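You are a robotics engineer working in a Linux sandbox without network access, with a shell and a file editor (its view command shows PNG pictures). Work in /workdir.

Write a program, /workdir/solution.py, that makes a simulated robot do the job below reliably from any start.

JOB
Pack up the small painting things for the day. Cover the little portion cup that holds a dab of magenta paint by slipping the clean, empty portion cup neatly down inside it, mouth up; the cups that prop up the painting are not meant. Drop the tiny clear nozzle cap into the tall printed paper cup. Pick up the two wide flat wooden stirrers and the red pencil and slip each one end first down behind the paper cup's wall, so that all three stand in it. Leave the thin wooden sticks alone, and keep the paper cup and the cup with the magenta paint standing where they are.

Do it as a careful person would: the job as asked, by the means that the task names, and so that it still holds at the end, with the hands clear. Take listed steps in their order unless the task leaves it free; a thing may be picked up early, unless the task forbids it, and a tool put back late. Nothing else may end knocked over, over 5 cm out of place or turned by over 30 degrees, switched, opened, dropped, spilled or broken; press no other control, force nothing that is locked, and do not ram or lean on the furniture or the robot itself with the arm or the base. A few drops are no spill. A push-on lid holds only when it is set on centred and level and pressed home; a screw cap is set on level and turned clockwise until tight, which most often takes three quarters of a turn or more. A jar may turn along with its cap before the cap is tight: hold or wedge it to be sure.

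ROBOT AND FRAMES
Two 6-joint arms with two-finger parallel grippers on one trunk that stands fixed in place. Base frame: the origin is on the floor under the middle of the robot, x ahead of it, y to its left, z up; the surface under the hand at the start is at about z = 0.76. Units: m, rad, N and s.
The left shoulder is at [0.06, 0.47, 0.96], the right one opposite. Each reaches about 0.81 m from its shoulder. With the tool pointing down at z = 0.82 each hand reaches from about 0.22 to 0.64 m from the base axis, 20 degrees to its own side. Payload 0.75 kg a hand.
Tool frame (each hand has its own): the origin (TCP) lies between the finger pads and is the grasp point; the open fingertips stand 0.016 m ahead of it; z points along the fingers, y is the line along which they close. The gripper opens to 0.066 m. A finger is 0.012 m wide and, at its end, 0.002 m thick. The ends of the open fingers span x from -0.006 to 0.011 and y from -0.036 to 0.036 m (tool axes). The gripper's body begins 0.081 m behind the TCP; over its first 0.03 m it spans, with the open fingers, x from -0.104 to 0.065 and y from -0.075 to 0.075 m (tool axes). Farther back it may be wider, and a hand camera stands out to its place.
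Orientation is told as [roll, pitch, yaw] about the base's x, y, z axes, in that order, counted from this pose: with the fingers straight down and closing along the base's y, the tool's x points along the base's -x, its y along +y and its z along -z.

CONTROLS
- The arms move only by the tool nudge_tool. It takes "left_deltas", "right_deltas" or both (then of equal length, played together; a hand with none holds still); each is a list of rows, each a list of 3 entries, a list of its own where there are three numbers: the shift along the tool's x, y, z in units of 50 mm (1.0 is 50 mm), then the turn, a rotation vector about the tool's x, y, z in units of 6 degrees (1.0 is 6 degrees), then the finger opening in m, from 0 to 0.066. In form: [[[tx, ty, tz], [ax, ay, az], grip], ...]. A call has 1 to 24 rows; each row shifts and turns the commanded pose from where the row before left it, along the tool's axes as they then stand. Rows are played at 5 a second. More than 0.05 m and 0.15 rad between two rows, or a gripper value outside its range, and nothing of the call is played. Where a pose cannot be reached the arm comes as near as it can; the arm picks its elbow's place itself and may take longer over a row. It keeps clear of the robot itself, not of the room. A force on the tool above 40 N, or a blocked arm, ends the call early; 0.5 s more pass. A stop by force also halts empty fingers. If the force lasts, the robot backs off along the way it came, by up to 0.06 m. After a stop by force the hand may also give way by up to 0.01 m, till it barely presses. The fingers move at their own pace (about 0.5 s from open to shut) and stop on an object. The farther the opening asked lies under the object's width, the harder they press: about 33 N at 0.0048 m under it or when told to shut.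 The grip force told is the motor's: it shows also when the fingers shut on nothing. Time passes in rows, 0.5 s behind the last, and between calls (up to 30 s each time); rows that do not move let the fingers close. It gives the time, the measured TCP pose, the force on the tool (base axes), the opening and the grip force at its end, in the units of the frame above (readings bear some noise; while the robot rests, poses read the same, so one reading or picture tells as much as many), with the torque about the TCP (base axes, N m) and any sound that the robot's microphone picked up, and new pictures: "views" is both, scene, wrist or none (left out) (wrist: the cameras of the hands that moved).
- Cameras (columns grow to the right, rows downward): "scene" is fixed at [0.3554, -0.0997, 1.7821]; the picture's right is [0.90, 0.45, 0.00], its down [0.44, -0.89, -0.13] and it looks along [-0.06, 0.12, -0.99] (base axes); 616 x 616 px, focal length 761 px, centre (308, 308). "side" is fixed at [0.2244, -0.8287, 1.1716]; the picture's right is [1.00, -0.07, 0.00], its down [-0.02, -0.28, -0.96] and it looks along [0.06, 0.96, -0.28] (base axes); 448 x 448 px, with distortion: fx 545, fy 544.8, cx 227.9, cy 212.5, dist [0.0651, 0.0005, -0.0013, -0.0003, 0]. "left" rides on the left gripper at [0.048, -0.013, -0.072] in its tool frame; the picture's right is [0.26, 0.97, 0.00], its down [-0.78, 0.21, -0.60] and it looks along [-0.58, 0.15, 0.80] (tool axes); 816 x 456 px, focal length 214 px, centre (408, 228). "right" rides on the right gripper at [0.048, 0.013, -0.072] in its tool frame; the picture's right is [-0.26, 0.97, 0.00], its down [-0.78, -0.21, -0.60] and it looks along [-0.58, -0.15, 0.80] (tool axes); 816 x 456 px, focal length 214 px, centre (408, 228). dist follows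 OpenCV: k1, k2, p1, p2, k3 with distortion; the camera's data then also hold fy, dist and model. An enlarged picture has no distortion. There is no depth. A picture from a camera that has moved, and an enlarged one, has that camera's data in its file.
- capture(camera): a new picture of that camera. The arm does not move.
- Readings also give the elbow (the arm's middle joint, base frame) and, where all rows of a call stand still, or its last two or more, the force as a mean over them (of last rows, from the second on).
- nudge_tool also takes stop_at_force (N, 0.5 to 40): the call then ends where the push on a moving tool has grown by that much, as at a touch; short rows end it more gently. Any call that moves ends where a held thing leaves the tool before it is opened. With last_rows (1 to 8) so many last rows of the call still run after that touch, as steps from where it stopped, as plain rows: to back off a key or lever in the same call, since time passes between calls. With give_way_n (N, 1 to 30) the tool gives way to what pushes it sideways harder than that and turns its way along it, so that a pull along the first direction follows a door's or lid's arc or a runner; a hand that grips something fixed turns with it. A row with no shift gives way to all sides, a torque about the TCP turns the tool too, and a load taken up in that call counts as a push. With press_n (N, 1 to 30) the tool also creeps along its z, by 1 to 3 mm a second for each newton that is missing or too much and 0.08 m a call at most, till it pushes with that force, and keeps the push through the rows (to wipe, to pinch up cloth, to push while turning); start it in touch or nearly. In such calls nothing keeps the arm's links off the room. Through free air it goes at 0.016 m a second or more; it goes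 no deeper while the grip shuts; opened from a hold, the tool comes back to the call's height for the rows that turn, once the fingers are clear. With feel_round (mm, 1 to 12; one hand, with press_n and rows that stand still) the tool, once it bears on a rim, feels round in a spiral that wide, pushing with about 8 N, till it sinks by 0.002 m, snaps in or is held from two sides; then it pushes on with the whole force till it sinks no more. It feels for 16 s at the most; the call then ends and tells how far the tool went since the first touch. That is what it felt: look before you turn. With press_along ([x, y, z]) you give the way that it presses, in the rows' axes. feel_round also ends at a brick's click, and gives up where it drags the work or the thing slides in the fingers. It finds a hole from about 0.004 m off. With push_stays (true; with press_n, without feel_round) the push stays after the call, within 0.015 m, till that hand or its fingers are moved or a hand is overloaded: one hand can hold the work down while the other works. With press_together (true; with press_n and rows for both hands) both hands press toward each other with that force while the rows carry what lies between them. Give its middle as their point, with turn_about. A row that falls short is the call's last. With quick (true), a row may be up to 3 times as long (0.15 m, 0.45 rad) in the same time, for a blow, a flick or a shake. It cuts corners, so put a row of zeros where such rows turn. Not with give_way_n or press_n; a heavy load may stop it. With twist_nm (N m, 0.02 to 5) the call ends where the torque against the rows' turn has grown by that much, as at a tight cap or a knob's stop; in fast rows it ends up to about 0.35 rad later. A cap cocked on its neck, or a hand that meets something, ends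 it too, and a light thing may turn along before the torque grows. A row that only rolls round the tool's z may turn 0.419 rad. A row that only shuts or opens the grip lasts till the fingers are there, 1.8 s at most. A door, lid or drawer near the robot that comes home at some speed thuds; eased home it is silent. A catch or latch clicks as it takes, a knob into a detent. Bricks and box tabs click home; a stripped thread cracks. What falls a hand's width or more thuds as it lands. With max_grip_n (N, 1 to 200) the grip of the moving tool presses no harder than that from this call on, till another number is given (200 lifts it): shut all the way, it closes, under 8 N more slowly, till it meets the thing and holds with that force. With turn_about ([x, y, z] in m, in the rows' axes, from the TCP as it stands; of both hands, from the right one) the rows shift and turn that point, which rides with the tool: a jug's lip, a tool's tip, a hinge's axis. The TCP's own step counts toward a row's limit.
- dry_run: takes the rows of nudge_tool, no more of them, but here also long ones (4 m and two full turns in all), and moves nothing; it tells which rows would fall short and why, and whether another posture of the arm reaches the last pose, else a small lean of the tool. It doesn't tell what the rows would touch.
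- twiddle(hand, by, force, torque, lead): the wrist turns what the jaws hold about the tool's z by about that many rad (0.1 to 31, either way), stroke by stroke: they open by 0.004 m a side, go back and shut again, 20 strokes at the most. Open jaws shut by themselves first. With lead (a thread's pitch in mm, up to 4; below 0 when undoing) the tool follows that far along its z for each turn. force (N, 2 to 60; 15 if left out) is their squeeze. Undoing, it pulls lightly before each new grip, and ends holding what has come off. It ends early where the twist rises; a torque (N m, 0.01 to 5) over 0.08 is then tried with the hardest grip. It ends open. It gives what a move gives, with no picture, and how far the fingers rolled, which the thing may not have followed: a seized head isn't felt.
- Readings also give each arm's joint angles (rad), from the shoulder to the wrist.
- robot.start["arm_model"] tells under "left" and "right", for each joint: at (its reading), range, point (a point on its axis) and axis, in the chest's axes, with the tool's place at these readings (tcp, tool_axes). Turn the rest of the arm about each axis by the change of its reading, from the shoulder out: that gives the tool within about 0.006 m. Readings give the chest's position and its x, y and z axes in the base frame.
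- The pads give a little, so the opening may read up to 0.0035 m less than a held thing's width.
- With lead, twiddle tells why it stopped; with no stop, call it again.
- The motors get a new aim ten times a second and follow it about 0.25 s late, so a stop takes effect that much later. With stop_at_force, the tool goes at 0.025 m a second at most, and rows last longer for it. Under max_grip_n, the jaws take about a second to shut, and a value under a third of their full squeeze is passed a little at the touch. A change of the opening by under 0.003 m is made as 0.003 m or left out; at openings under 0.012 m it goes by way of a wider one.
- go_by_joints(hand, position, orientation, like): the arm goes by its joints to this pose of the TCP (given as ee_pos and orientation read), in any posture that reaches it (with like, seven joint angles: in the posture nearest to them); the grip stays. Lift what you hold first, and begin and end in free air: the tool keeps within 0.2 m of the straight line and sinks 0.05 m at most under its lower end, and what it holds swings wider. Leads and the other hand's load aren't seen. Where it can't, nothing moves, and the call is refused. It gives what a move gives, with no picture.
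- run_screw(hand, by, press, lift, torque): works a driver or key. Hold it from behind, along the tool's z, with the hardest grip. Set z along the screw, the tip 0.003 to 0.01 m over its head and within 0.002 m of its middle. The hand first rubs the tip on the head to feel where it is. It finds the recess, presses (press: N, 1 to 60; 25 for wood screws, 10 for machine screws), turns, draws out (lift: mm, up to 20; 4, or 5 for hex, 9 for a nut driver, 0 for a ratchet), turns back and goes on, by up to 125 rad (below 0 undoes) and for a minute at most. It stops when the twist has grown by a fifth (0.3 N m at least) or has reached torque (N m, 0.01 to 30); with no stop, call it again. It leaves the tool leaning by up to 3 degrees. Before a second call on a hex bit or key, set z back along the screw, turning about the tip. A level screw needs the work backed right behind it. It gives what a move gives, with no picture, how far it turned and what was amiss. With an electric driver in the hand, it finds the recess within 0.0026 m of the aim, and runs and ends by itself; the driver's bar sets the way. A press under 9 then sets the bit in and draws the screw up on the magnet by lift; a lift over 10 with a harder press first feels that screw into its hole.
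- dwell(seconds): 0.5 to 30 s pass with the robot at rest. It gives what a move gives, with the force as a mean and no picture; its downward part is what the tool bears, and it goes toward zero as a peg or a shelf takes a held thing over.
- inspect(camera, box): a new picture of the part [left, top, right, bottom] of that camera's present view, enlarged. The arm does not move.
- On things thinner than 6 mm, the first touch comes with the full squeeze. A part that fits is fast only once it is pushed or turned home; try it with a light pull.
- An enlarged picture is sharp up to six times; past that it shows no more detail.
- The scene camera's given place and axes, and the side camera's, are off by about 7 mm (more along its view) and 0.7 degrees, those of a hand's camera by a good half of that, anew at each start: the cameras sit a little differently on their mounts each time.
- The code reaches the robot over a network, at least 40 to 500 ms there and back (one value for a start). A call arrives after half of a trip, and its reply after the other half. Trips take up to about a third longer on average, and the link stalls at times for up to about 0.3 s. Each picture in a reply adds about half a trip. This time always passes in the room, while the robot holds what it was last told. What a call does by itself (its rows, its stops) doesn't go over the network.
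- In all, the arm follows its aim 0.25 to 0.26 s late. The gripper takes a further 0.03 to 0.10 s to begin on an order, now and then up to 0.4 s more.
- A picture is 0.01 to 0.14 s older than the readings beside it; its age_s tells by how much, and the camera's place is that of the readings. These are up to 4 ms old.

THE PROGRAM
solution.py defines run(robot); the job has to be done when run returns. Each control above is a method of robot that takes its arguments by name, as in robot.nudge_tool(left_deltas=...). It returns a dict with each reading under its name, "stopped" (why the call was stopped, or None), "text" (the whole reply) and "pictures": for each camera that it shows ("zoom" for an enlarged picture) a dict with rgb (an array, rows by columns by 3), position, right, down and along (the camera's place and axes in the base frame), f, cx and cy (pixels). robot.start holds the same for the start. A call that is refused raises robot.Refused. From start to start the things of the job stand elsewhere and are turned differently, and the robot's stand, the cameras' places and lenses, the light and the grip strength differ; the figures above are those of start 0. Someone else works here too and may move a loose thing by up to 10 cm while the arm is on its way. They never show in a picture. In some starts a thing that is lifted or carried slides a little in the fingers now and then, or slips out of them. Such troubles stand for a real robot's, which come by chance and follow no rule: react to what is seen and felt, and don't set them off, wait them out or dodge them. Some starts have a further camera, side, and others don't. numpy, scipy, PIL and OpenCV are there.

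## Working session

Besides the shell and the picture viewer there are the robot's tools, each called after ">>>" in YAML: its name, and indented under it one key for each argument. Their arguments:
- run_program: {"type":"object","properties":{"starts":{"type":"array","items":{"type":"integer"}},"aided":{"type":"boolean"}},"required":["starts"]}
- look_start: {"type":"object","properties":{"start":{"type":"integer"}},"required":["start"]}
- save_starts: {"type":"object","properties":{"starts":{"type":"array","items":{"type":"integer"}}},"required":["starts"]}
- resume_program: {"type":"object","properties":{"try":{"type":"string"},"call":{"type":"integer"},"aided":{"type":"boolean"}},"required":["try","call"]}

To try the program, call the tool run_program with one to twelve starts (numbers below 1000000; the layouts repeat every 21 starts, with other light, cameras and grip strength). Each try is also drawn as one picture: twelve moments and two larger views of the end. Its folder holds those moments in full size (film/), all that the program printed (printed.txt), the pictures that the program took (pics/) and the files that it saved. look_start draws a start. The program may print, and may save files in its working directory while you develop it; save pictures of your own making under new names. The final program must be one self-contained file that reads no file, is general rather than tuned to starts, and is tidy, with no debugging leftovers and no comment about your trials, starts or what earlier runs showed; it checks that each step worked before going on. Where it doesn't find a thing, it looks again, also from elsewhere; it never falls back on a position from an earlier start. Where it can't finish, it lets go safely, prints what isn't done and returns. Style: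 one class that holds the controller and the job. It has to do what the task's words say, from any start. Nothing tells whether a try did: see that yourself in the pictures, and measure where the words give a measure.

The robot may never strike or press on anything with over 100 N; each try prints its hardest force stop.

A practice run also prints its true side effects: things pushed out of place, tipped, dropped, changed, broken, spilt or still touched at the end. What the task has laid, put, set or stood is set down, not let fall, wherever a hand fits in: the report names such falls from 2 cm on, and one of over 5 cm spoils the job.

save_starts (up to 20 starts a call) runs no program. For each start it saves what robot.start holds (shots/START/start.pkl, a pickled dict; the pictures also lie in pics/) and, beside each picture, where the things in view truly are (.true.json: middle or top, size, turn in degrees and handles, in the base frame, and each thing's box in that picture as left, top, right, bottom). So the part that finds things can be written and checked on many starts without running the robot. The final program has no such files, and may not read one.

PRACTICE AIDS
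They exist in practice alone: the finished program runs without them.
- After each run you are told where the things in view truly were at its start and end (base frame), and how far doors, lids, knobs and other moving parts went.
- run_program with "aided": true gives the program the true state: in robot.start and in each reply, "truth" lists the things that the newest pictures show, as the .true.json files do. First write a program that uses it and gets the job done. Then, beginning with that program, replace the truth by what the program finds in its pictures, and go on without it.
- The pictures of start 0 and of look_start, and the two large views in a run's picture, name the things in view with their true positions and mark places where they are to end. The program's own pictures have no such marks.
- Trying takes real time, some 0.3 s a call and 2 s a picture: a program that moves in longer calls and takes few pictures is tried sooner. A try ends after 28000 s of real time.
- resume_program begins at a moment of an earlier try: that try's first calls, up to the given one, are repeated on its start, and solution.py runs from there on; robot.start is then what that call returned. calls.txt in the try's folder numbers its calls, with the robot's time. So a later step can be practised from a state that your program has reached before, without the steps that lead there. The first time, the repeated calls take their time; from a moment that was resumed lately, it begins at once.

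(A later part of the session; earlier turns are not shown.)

View /workdir/dev/m0.png

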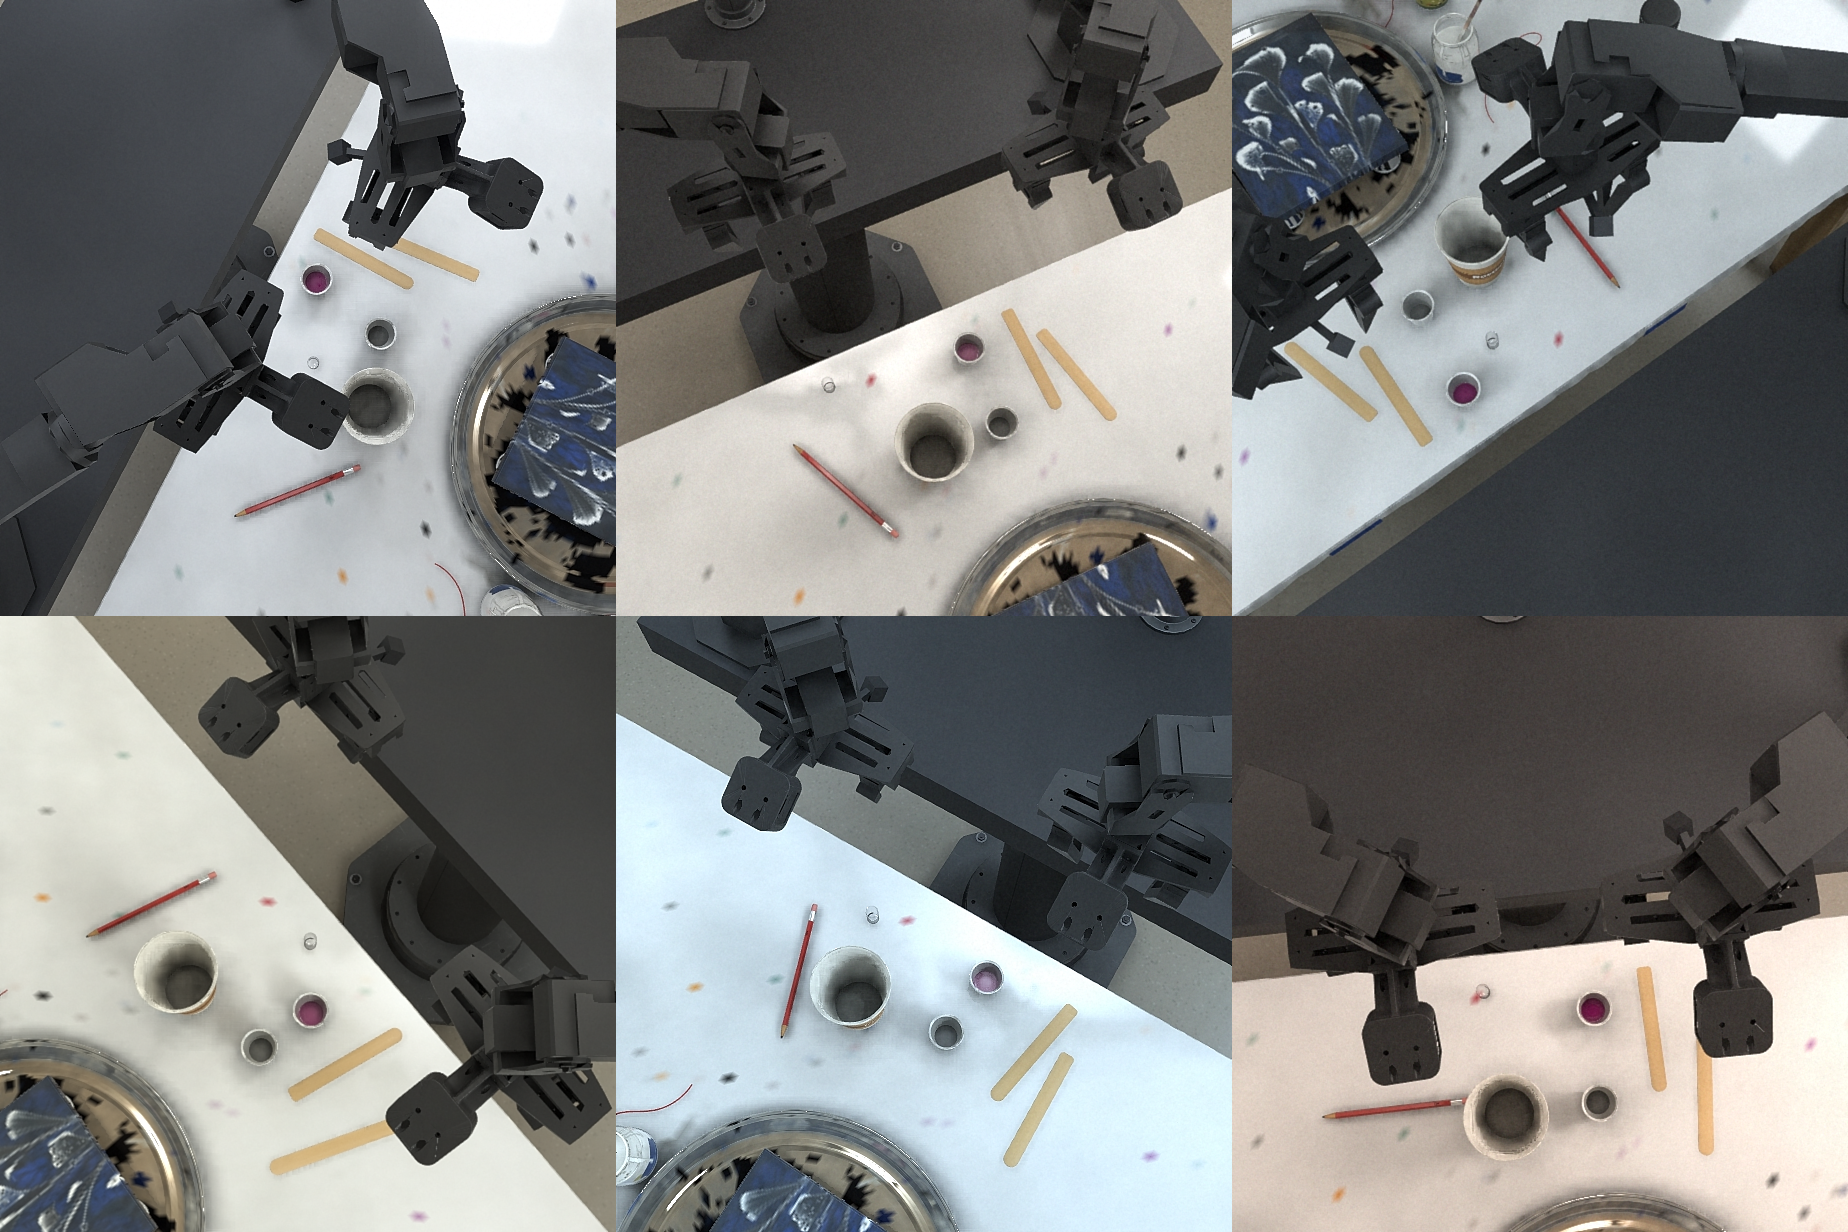

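View /workdir/dev/m6.png

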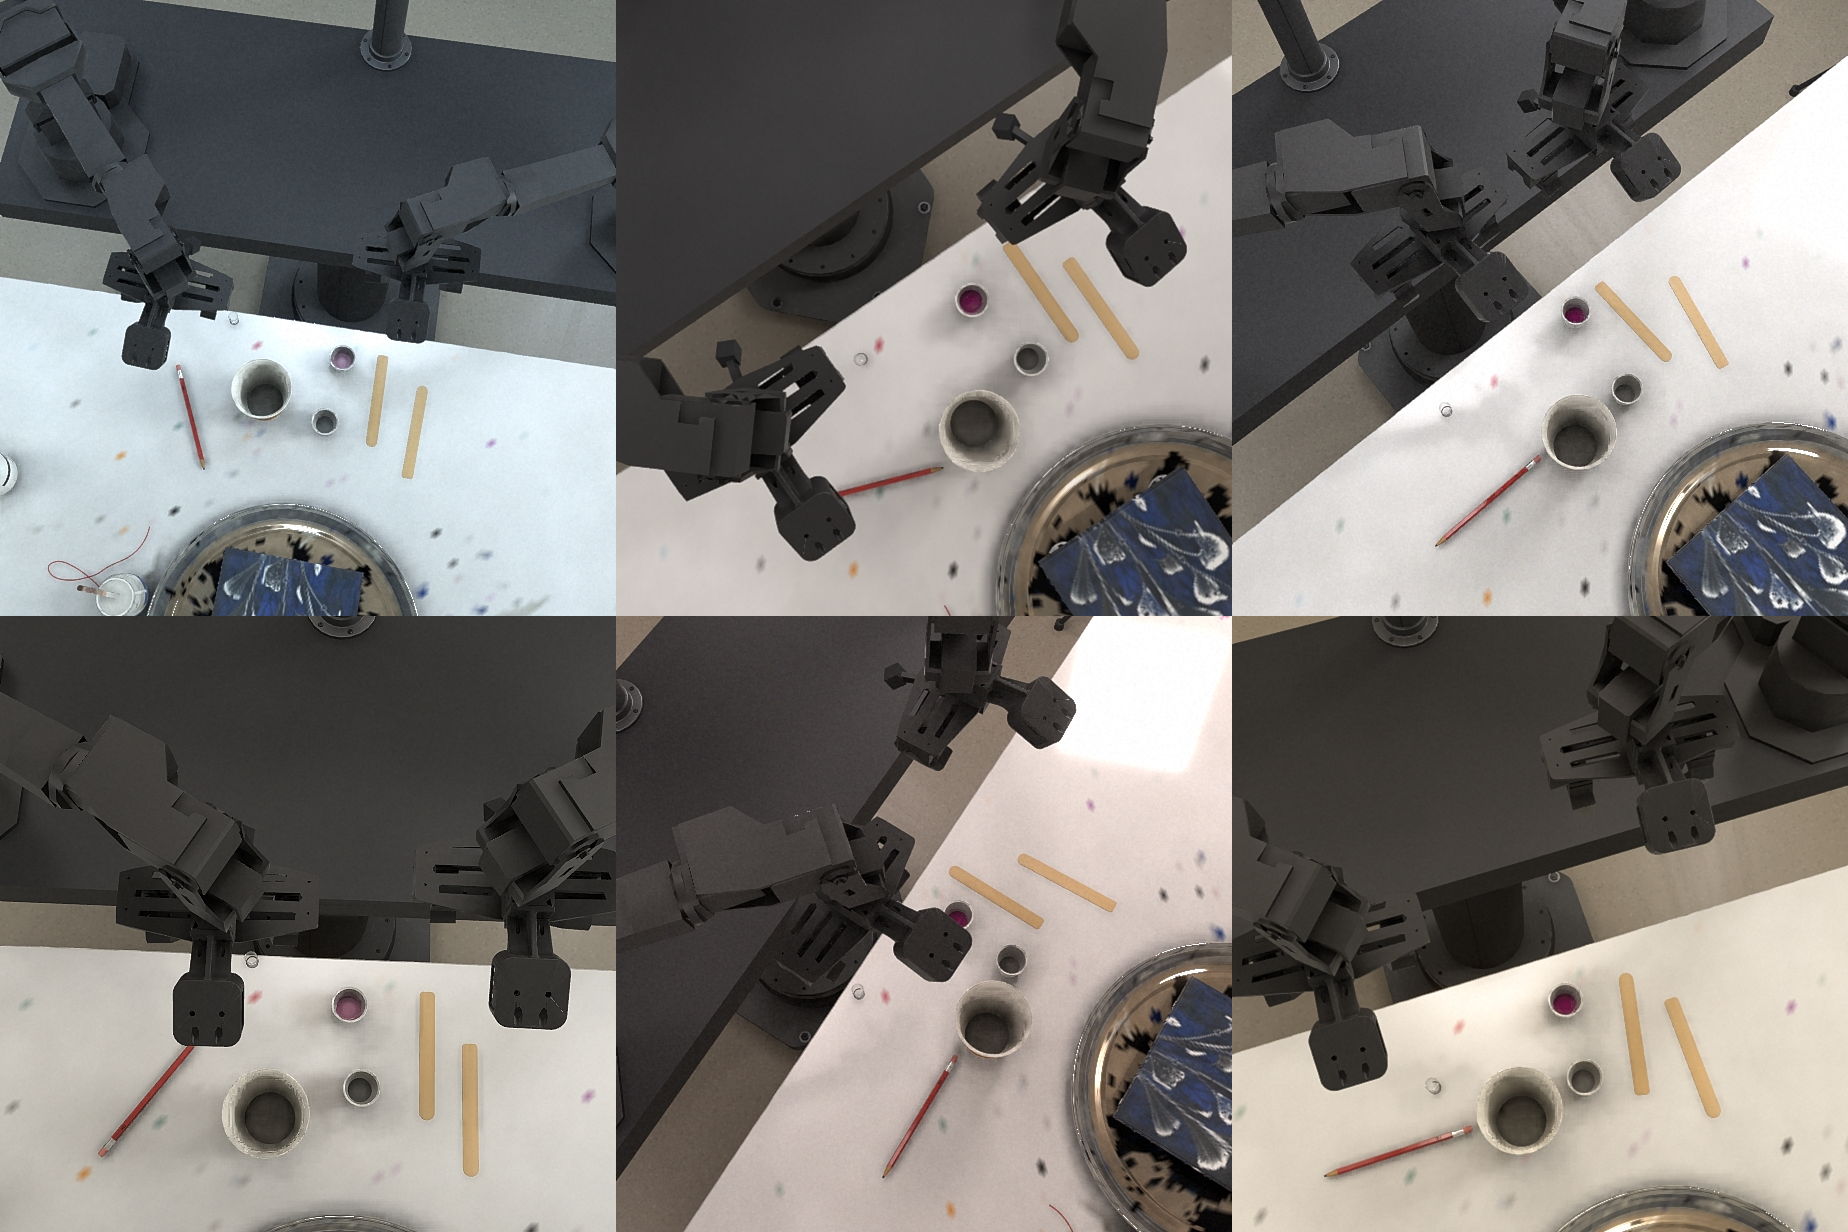

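View /workdir/dev/m12.png

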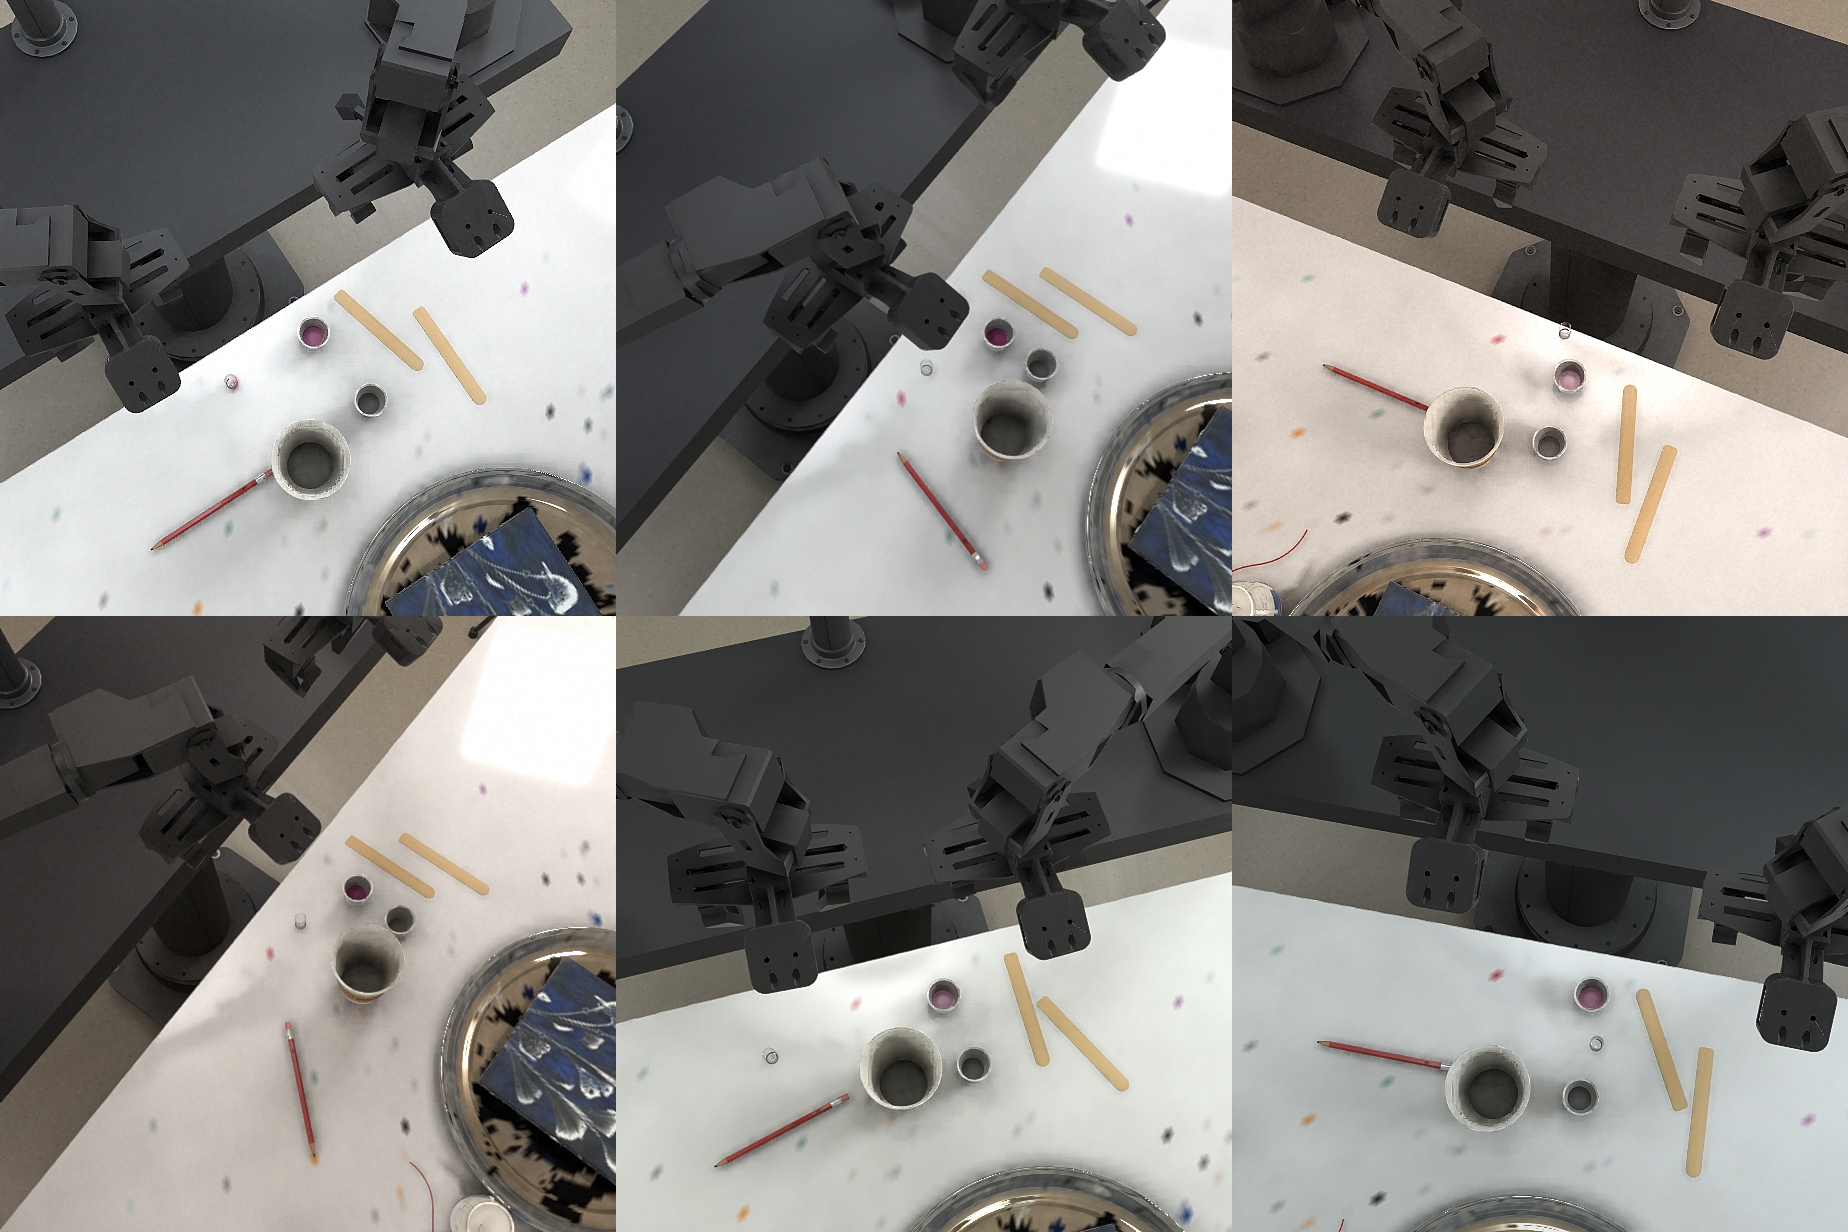

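```bash
cd /workdir; python3 - <<'E'
import pickle,numpy as np
np.set_printoptions(precision=3,suppress=True,linewidth=200)
for s in range(0,40):
    st=pickle.load(open(f'shots/{s}/start.pkl','rb'))
    p=st['pictures']
    print(s,p['scene']['position'],p['scene']['along'],round(p['scene']['f']),'|',p['side']['position'],round(p['side']['f']),'|',p['left']['f'],p['left'].get('dist'),st['left_ee_pos'],st['right_ee_pos'],st['chest position'])
E
```

```text
0 [ 0.355 -0.1    1.782] [-0.059  0.118 -0.991] 761 | [ 0.224 -0.829  1.172] 545 | 214.0 None [0.3313, 0.1266, 1.058] [0.2739, -0.0952, 1.0579] [0.0002, -0.0, 0.9599]
1 [ 0.647 -0.079  1.725] [-0.314  0.138 -0.94 ] 757 | [0.799 0.635 1.303] 514 | 214.0 None [0.3617, 0.2103, 1.0583] [0.2798, -0.0765, 1.0579] [-0.0001, -0.0001, 0.9599]
2 [0.04  0.118 1.742] [ 0.288 -0.204 -0.936] 825 | [0.327 0.739 1.282] 517 | 214.0 None [0.3237, 0.1435, 1.0585] [0.2787, -0.084, 1.0935] [-0.0, -0.0001, 0.96]
3 [0.522 0.173 1.753] [-0.16  -0.193 -0.968] 846 | [1.091 0.361 1.096] 499 | 214.0 None [0.3619, 0.2103, 1.0588] [0.2728, -0.0993, 1.0583] [0.0002, -0.0001, 0.96]
4 [0.573 0.102 1.734] [-0.265 -0.159 -0.951] 796 | [ 0.271 -0.802  1.105] 564 | 214.0 None [0.2711, 0.1028, 1.059] [0.317, -0.157, 1.0579] [0.0, 0.0001, 0.96]
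5 [ 0.391 -0.024  1.782] [-0.171  0.019 -0.985] 846 | [0.822 0.505 1.223] 470 | 214.0 None [0.269, 0.1099, 1.1069] [0.2664, -0.1145, 1.0973] [-0.0001, -0.0002, 0.96]
6 [0.661 0.01  2.096] [-0.296 -0.044 -0.954] 846 | [-0.291 -0.55   1.211] 623 | 214.0 None [0.2805, 0.0751, 1.0576] [0.361, -0.2112, 1.0587] [0.0001, 0.0002, 0.9598]
7 [0.375 0.002 1.79 ] [-0.052  0.036 -0.998] 824 | [ 1.088 -0.031  1.219] 549 | 214.0 None [0.31, 0.1721, 1.059] [0.3303, -0.128, 1.0585] [-0.0001, 0.0001, 0.9601]
8 [ 0.562 -0.195  1.728] [-0.266  0.228 -0.937] 732 | [0.13  0.743 1.141] 529 | 214.0 None [0.2763, 0.0886, 1.0585] [0.277, -0.0876, 1.0581] [-0.0, 0.0002, 0.9599]
9 [ 0.475 -0.014  1.766] [-0.272 -0.01  -0.962] 846 | [ 1.001 -0.008  1.311] 564 | 214.0 None [0.2607, 0.1277, 1.093] [0.2755, -0.0893, 1.0576] [-0.0001, -0.0001, 0.9599]
10 [ 0.497 -0.304  1.741] [-0.168  0.268 -0.949] 758 | [0.991 0.301 1.226] 479 | 214.0 None [0.2812, 0.071, 1.0578] [0.322, -0.1475, 1.0585] [0.0001, -0.0001, 0.9599]
11 [ 0.57  -0.066  1.754] [-0.315  0.102 -0.944] 828 | [0.252 0.701 1.296] 522 | 214.0 None [0.2598, 0.1297, 1.0975] [0.3231, -0.1451, 1.0584] [0.0, 0.0, 0.9599]
12 [ 0.526 -0.049  1.767] [-0.205  0.132 -0.97 ] 797 | [ 1.055 -0.134  1.278] 584 | 214.0 None [0.3112, 0.17, 1.1126] [0.2737, -0.0967, 1.058] [-0.0001, -0.0, 0.9599]
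13 [ 0.504 -0.2    1.713] [-0.204  0.268 -0.942] 756 | [0.139 0.758 1.214] 540 | 214.0 None [0.2896, 0.2043, 1.1314] [0.2867, -0.0418, 1.0572] [0.0, 0.0001, 0.9599]
14 [0.613 0.134 1.726] [-0.324 -0.137 -0.936] 786 | [1.094 0.099 1.184] 510 | 214.0 None [0.2936, 0.1983, 1.1053] [0.2813, -0.0711, 1.0577] [0.0001, -0.0, 0.96]
15 [ 0.541 -0.298  1.726] [-0.208  0.276 -0.939] 737 | [0.896 0.92  1.309] 623 | 214.0 None [0.2601, 0.1278, 1.0954] [0.2796, -0.0775, 1.0583] [-0.0001, 0.0002, 0.96]
16 [ 0.548 -0.064  1.744] [-0.332  0.087 -0.939] 815 | [0.995 0.16  1.28 ] 518 | 214.0 None [0.2784, 0.0801, 1.0583] [0.2644, -0.1193, 1.0851] [-0.0001, 0.0002, 0.96]
17 [0.518 0.007 1.768] [-0.251 -0.047 -0.967] 837 | [ 1.071 -0.052  1.258] 558 | 214.0 None [0.3081, 0.1749, 1.0593] [0.2733, -0.0964, 1.099] [-0.0001, -0.0001, 0.9598]
18 [ 0.486 -0.002  1.743] [-0.274 -0.037 -0.961] 846 | [0.988 0.021 1.297] 549 | 214.0 None [0.3246, 0.1426, 1.0587] [0.2727, -0.0976, 1.0578] [-0.0, 0.0, 0.96]
19 [0.579 0.029 1.714] [-0.355 -0.068 -0.932] 818 | [ 1.022 -0.183  1.212] 558 | 214.0 None [0.2742, 0.0938, 1.0587] [0.3301, -0.1277, 1.0585] [0.0, -0.0002, 0.9601]
20 [0.541 0.017 1.763] [-0.158 -0.075 -0.985] 846 | [1.135 0.225 1.103] 492 | 214.0 None [0.2665, 0.1161, 1.1139] [0.2726, -0.0993, 1.0582] [-0.0, -0.0001, 0.96]
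21 [ 0.503 -0.138  1.746] [-0.268  0.15  -0.952] 731 | [-0.258  0.561  1.112] 623 | 214.0 None [0.2724, 0.1007, 1.0581] [0.2761, -0.0896, 1.0579] [0.0, 0.0002, 0.9601]
22 [0.618 0.03  1.745] [-0.307  0.037 -0.951] 816 | [ 1.125 -0.044  1.229] 519 | 214.0 None [0.3518, 0.2267, 1.0588] [0.2713, -0.1027, 1.0587] [0.0, 0.0002, 0.96]
23 [ 0.388 -0.069  1.767] [-0.107  0.12  -0.987] 786 | [1.012 0.155 1.195] 493 | 214.0 None [0.3101, 0.1719, 1.1238] [0.2763, -0.0901, 1.0965] [0.0, 0.0, 0.96]
24 [ 0.408 -0.126  1.769] [-0.046  0.143 -0.989] 846 | [1.127 0.177 1.213] 509 | 214.0 None [0.3165, 0.1601, 1.0593] [0.2744, -0.0943, 1.0582] [0.0001, 0.0001, 0.9601]
25 [0.497 0.231 1.725] [-0.195 -0.27  -0.943] 811 | [ 0.27  -0.773  1.228] 567 | 214.0 None [0.2718, 0.1001, 1.0588] [0.2743, -0.093, 1.0577] [-0.0002, -0.0001, 0.96]
26 [0.423 0.047 1.772] [-0.146 -0.07  -0.987] 846 | [ 1.006 -0.224  1.282] 581 | 214.0 None [0.3208, 0.1513, 1.0588] [0.2743, -0.0943, 1.0962] [-0.0, -0.0002, 0.9601]
27 [ 0.69  -0.312  2.057] [-0.267  0.231 -0.936] 846 | [0.863 0.489 1.265] 503 | 214.0 None [0.2813, 0.0709, 1.0575] [0.3075, -0.1765, 1.0884] [-0.0001, -0.0001, 0.96]
28 [ 0.462 -0.007  1.779] [-0.179  0.054 -0.982] 840 | [ 1.065 -0.108  1.264] 546 | 214.0 None [0.3091, 0.1737, 1.0592] [0.331, -0.1263, 1.0586] [-0.0, 0.0001, 0.9599]
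29 [ 0.386 -0.212  1.764] [-0.053  0.219 -0.974] 790 | [ 1.078 -0.07   1.203] 535 | 214.0 None [0.2714, 0.1029, 1.0587] [0.2619, -0.1252, 1.0984] [0.0002, 0.0001, 0.96]
30 [ 0.14  -0.143  1.78 ] [ 0.179  0.151 -0.972] 846 | [ 1.008 -0.056  1.297] 565 | 214.0 None [0.3215, 0.1487, 1.0588] [0.2651, -0.117, 1.0963] [-0.0001, 0.0, 0.96]
31 [ 0.407 -0.026  1.785] [-0.05  -0.007 -0.999] 718 | [0.915 0.374 1.288] 480 | 214.0 None [0.2751, 0.0923, 1.0965] [0.2595, -0.1301, 1.1123] [0.0001, 0.0001, 0.9601]
32 [0.428 0.024 1.784] [-0.093 -0.063 -0.994] 846 | [0.023 1.048 1.25 ] 623 | 214.0 None [0.2628, 0.1236, 1.0791] [0.3144, -0.164, 1.0591] [-0.0001, -0.0002, 0.96]
33 [ 0.584 -0.179  1.729] [-0.287  0.234 -0.929] 788 | [ 0.267 -0.806  1.096] 552 | 214.0 None [0.2967, 0.1941, 1.128] [0.2812, -0.0698, 1.0581] [0.0001, 0.0001, 0.9599]
34 [ 0.601 -0.058  1.716] [-0.255  0.166 -0.953] 785 | [-0.288  0.494  1.102] 613 | 214.0 None [0.3089, 0.1741, 1.0587] [0.2808, -0.0729, 1.0854] [-0.0001, 0.0001, 0.96]
35 [0.348 0.047 1.793] [-0.052 -0.051 -0.997] 726 | [-0.215  0.554  1.258] 588 | 214.0 None [0.299, 0.19, 1.0887] [0.2852, -0.0506, 1.0578] [0.0, -0.0001, 0.9601]
36 [ 0.329 -0.108  1.793] [-0.025  0.089 -0.996] 824 | [0.148 0.708 1.23 ] 540 | 214.0 None [0.2722, 0.1003, 1.0585] [0.2778, -0.0835, 1.0585] [-0.0002, -0.0001, 0.9599]
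37 [ 0.319 -0.124  1.789] [ 0.012  0.155 -0.988] 659 | [-0.298 -0.564  1.243] 623 | 214.0 None [0.2754, 0.091, 1.0584] [0.2602, -0.1275, 1.0916] [-0.0, -0.0001, 0.9599]
38 [ 0.241 -0.084  1.788] [ 0.111  0.087 -0.99 ] 846 | [ 1.092 -0.131  1.139] 537 | 214.0 None [0.3596, 0.2138, 1.0589] [0.33, -0.1285, 1.0581] [0.0, 0.0001, 0.9601]
39 [ 0.363 -0.001  1.769] [-0.15   0.003 -0.989] 846 | [-0.189  0.576  1.197] 580 | 214.0 None [0.3118, 0.169, 1.0592] [0.3152, -0.1609, 1.0585] [0.0, -0.0001, 0.9601]
```

```bash
cd /workdir; cat > dev/base.py <<'E'
import numpy as np, pickle, time, os
from scipy.spatial.transform import Rotation as Rot
np.set_printoptions(precision=4,suppress=True,linewidth=200)
R0=np.diag([-1.,1,-1])
def rpy(r,p,y): return Rot.from_euler('xyz',[r,p,y]).as_matrix()@R0
def torpy(R): return Rot.from_matrix(R@R0).as_euler('xyz')
class Dev:
    def __init__(s,robot):
        s.robot=robot; s.last=robot.start; s.log=[]
        s.cmd={h:s.pose(h) for h in('left','right')}
        s.grip={h:s.last[h+'_width'] for h in('left','right')}
        s.rec('start',robot.start)
    def rec(s,tag,r):
        s.log.append((tag,{h:(s.cmd[h][0].copy(),s.cmd[h][1].copy()) for h in s.cmd},r))
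        if 'left_ee_pos' in r: s.last=r
        return r
    def pose(s,h): return np.array(s.last[h+'_ee_pos']),rpy(*s.last[h+'_orientation'])
    def go(s,h,p=None,R=None,grip=None,step=0.04,ang=0.13,tag='',still=0,**kw):
        p0,Ra=s.cmd[h]
        p=p0 if p is None else np.array(p,float); R=Ra if R is None else R
        if grip is not None: s.grip[h]=grip
        rv=Rot.from_matrix(Ra.T@R).as_rotvec()
        n=max(1,int(np.ceil(max(np.linalg.norm(p-p0)/step,np.linalg.norm(rv)/ang))))
        rows=[];Rc=Ra
        for i in range(n):
            rows.append([list(Rc.T@(p-p0)/n/0.05),list(rv/n/np.radians(6)),s.grip[h]])
            Rc=Rc@Rot.from_rotvec(rv/n).as_matrix()
        rows+=[[[0,0,0],[0,0,0],s.grip[h]]]*still
        s.cmd[h]=(p,R)
        views=kw.pop('views',None)
        for i in range(0,len(rows),24):
            k=dict(kw)
            if views and i+24>=len(rows): k['views']=views
            r=s.robot.nudge_tool(**{h+'_deltas':rows[i:i+24]},**k)
            if r['stopped']: break
        s.rec(tag,r)
        pm,Rm=s.pose(h)
        print(f"{tag:10s} t={r['time_s']:.1f} {h} cmd",p,'err mm',np.round((pm-p)*1e3,1),'rot deg',np.round(np.degrees(Rot.from_matrix(Rm@R.T).as_rotvec()),1),'F',r[h+'_ft_force'],'w',r[h+'_width'],r[h+'_gripper_force'],r['stopped'] or '')
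        return r
    def cap(s,c,tag=''): return s.rec(tag,s.robot.capture(camera=c))
    def zoom(s,c,box,tag=''): return s.rec(tag,s.robot.inspect(camera=c,box=[int(b) for b in box]))
    def save(s): pickle.dump(s.log,open('log.pkl','wb'))
E
cat > dev/e1.py <<'E'
def run(robot):
    d=Dev(robot)
    print(os.getcwd())
    try:
        print(robot.start.get('truth'))
        r=d.go('right',[0.25,-0.42,1.05],rpy(0,0,0),tag='park')
        print(r['text'])
        d.go('left',[0.25,0.42,1.05],rpy(0,0,0),tag='park')
        r=d.cap('scene'); print(r.keys(), r['text'])
        r=d.zoom('scene',[280,300,383,403]); print({k:(v if k!='rgb' else v.shape) for k,v in r['pictures']['zoom'].items()})
        for g in(0.066,0.045,0.025,0.0):
            d.go('left',grip=g,tag='grip',views='wrist',still=2)
        r=d.zoom('left',[340,120,476,256]); print({k:(v if k!='rgb' else v.shape) for k,v in r['pictures']['zoom'].items()})
        d.go('left',[0.36,0.12,1.0],grip=0.066,tag='a',views='wrist')
        for i in range(3): d.go('left',tag='still')
        d.go('left',[0.36,0.12,0.92],tag='a',views='wrist')
        d.go('left',[0.36,0.12,0.85],tag='a',views='both')
        for i in range(5): d.go('left',[0.36+0.002*(i+1),0.12,0.85],tag='x+2')
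        for i in range(5): d.go('left',[0.37-0.002*(i+1),0.12,0.85],tag='x-2')
        for i in range(5): d.go('left',[0.36,0.12,0.85+0.002*(i+1)],tag='z+2')
        for i in range(5): d.go('left',[0.36,0.12,0.86-0.002*(i+1)],tag='z-2')
        d.go('left',[0.33,0.20,0.85],grip=0.026,tag='a',views='wrist')
        d.go('left',[0.33,0.20,0.80],tag='a',views='wrist')
        for i in range(16): d.go('left',[0.33,0.20,0.80-0.003*(i+1)],tag='down',still=2)
        d.cap('left');d.cap('side')
        d.go('left',[0.33,0.20,0.80],tag='up',views='wrist')
        r=d.go('left',[0.33,0.20,0.75],tag='touch',step=0.004,stop_at_force=4)
        print(r['text'])
        d.go('left',tag='still')
        d.go('left',[0.33,0.20,0.80],tag='up')
    finally: d.save()
E
cat dev/base.py dev/e1.py > solution.py
```

```text
(no output)
```

>>> run_program:
  starts: [0]
  aided: true

```text
start 0: the program ran to its end; ended at 74 s after 59 calls; force stops 1, the hardest at 46 N; side effects: none; picture: runs/003_start0/film.png
truly, at the start (base frame, m): clean portion cup middle [0.395, 0.032, 0.777], turned 85.0 degrees; clean portion cup middle [0.289, 0.059, 0.777], turned -141.0 degrees; nozzle cap middle [0.334, -0.04, 0.775], turned 0.0 degrees; paper cup middle [0.425, -0.057, 0.816], turned 87.0 degrees; wide stirrer middle [0.405, 0.16, 0.761], turned -177.0 degrees; wide stirrer middle [0.332, 0.117, 0.761], turned -3.0 degrees; pencil middle [0.391, -0.196, 0.764], turned -132.0 degrees; small riser cup middle [0.629, 0.103, 0.78], turned -90.0 degrees; small riser cup middle [0.626, -0.045, 0.78], turned -90.0 degrees
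truly, at the end (base frame, m): clean portion cup middle [0.395, 0.032, 0.777], turned 85.0 degrees; clean portion cup middle [0.289, 0.059, 0.777], turned -141.0 degrees; nozzle cap middle [0.334, -0.04, 0.775], turned 0.0 degrees; paper cup middle [0.425, -0.057, 0.816], turned 87.0 degrees; wide stirrer middle [0.405, 0.16, 0.761], turned -177.0 degrees; wide stirrer middle [0.332, 0.117, 0.761], turned -3.0 degrees; pencil middle [0.391, -0.196, 0.764], turned -132.0 degrees; small riser cup middle [0.629, 0.103, 0.78], turned -90.0 degrees; lid middle [0.55, -0.45, 0.842], turned -90.0 degrees; small riser cup middle [0.626, -0.045, 0.78], turned -90.0 degrees; black paint tub middle [0.55, -0.45, 0.803], turned -90.0 degrees; masking tape scrap middle [0.709, 0.35, 0.76], turned -90.0 degrees; round drip tray middle [0.725, 0.031, 0.77], turned -90.0 degrees; flower painting middle [0.731, 0.027, 0.805], turned -91.0 degrees
8.4] rot deg [-0.9 -0.6 -0. ] F [-2.3, 3.3, 16.5] w 0.026 1.7 
down       t=61.8 left cmd [0.33  0.2   0.764] err mm [ 3.  -2.2 11.4] rot deg [-0.9 -0.6 -0. ] F [-3.0, 6.3, 21.6] w 0.0264 2.1 
down       t=63.2 left cmd [0.33  0.2   0.761] err mm [ 3.  -2.3 14.4] rot deg [-0.9 -0.7 -0. ] F [-6.0, 6.6, 25.5] w 0.0264 3.1 
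down       t=64.6 left cmd [0.33  0.2   0.758] err mm [ 3.  -2.7 17.4] rot deg [-1.  -0.7 -0. ] F [-7.0, 9.0, 33.6] w 0.0272 5.7 
down       t=65.9 left cmd [0.33  0.2   0.755] err mm [ 2.6 -2.3 20.5] rot deg [-0.9 -0.7 -0. ] F [2.9, -1.2, 2.1] w 0.026 1.4 stopped in row 3 (left hand): the force on the tool passed its limit at 46 N (the readings are from after the stop); the commanded pose is now the measured one
down       t=67.3 left cmd [0.33  0.2   0.752] err mm [ 2.6 -2.3 23.5] rot deg [-0.9 -0.7  0.1] F [-4.1, 4.0, 6.3] w 0.026 1.5 
up         t=69.4 left cmd [0.33 0.2  0.8 ] err mm [-1.1  2.5 11.4] rot deg [0.  0.2 0. ] F [-3.6, 1.4, -10.0] w 0.0256 0.1 
touch      t=71.2 left cmd [0.33 0.2  0.75] err mm [ 3.2 -1.4 62.4] rot deg [-1.1 -0.9  0.1] F [0.7, -0.2, -1.9] w 0.0256 0.2 stopped in row 5 (left hand): the force on the tool changed by as much as was asked; the commanded pose now lies on the row's line, as far along as the tool got
time_s: 71.2
left_ee_pos: [0.3332, 0.1986, 0.8124]
left_orientation: [-0.019, -0.015, 0.002]
left_ft_force: [0.7, -0.2, -1.9]
left_torque: [-0.3, -0.2, 0.06]
left_width: 0.0256
left_gripper_force: 0.2
left_joint angles: [0.782, 0.365, 0.0, 1.967, 0.003, 0.785, 0.778]
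left_elbow: [0.1759, 0.3549, 1.2191]
right_ee_pos: [0.2483, -0.4216, 1.051]
right_orientation: [0.014, 0.004, -0.002]
right_ft_force: [0.6, 0.7, 2.7]
right_torque: [-0.07, 0.28, 0.0]
right_width: 0.066
right_gripper_force: 0.0
right_joint angles: [0.237, -0.548, 0.0, 2.105, 0.014, 1.585, 0.239]
right_elbow: [-0.042, -0.4951, 1.247]
left joints allow a turn about the tool's z of: [3.84, -2.269]
chest position: [0.0002, -0.0, 0.9599]
chest axes: [[1.0, 0.0, 0.0], [0.0, 1.0, 0.0], [0.0, 0.0, 1.0]]
stops so far: 1, the hardest at 46 N
stopped in row 5 (left hand): the force on the tool changed by as much as was asked; the commanded pose now lies on the row's line, as far along as the tool got
still      t=72.2 left cmd [0.33 0.2  0.75] err mm [ 2.9 -1.2 62.4] rot deg [-1.  -0.9  0. ] F [-2.6, 2.4, -2.4] w 0.0256 0.0 
up         t=73.5 left cmd [0.33 0.2  0.8 ] err mm [-0.4  1.2 49.7] rot deg [ 0.   0.2 -0.1] F [-2.0, 0.5, -8.8] w 0.0256 0.1
```

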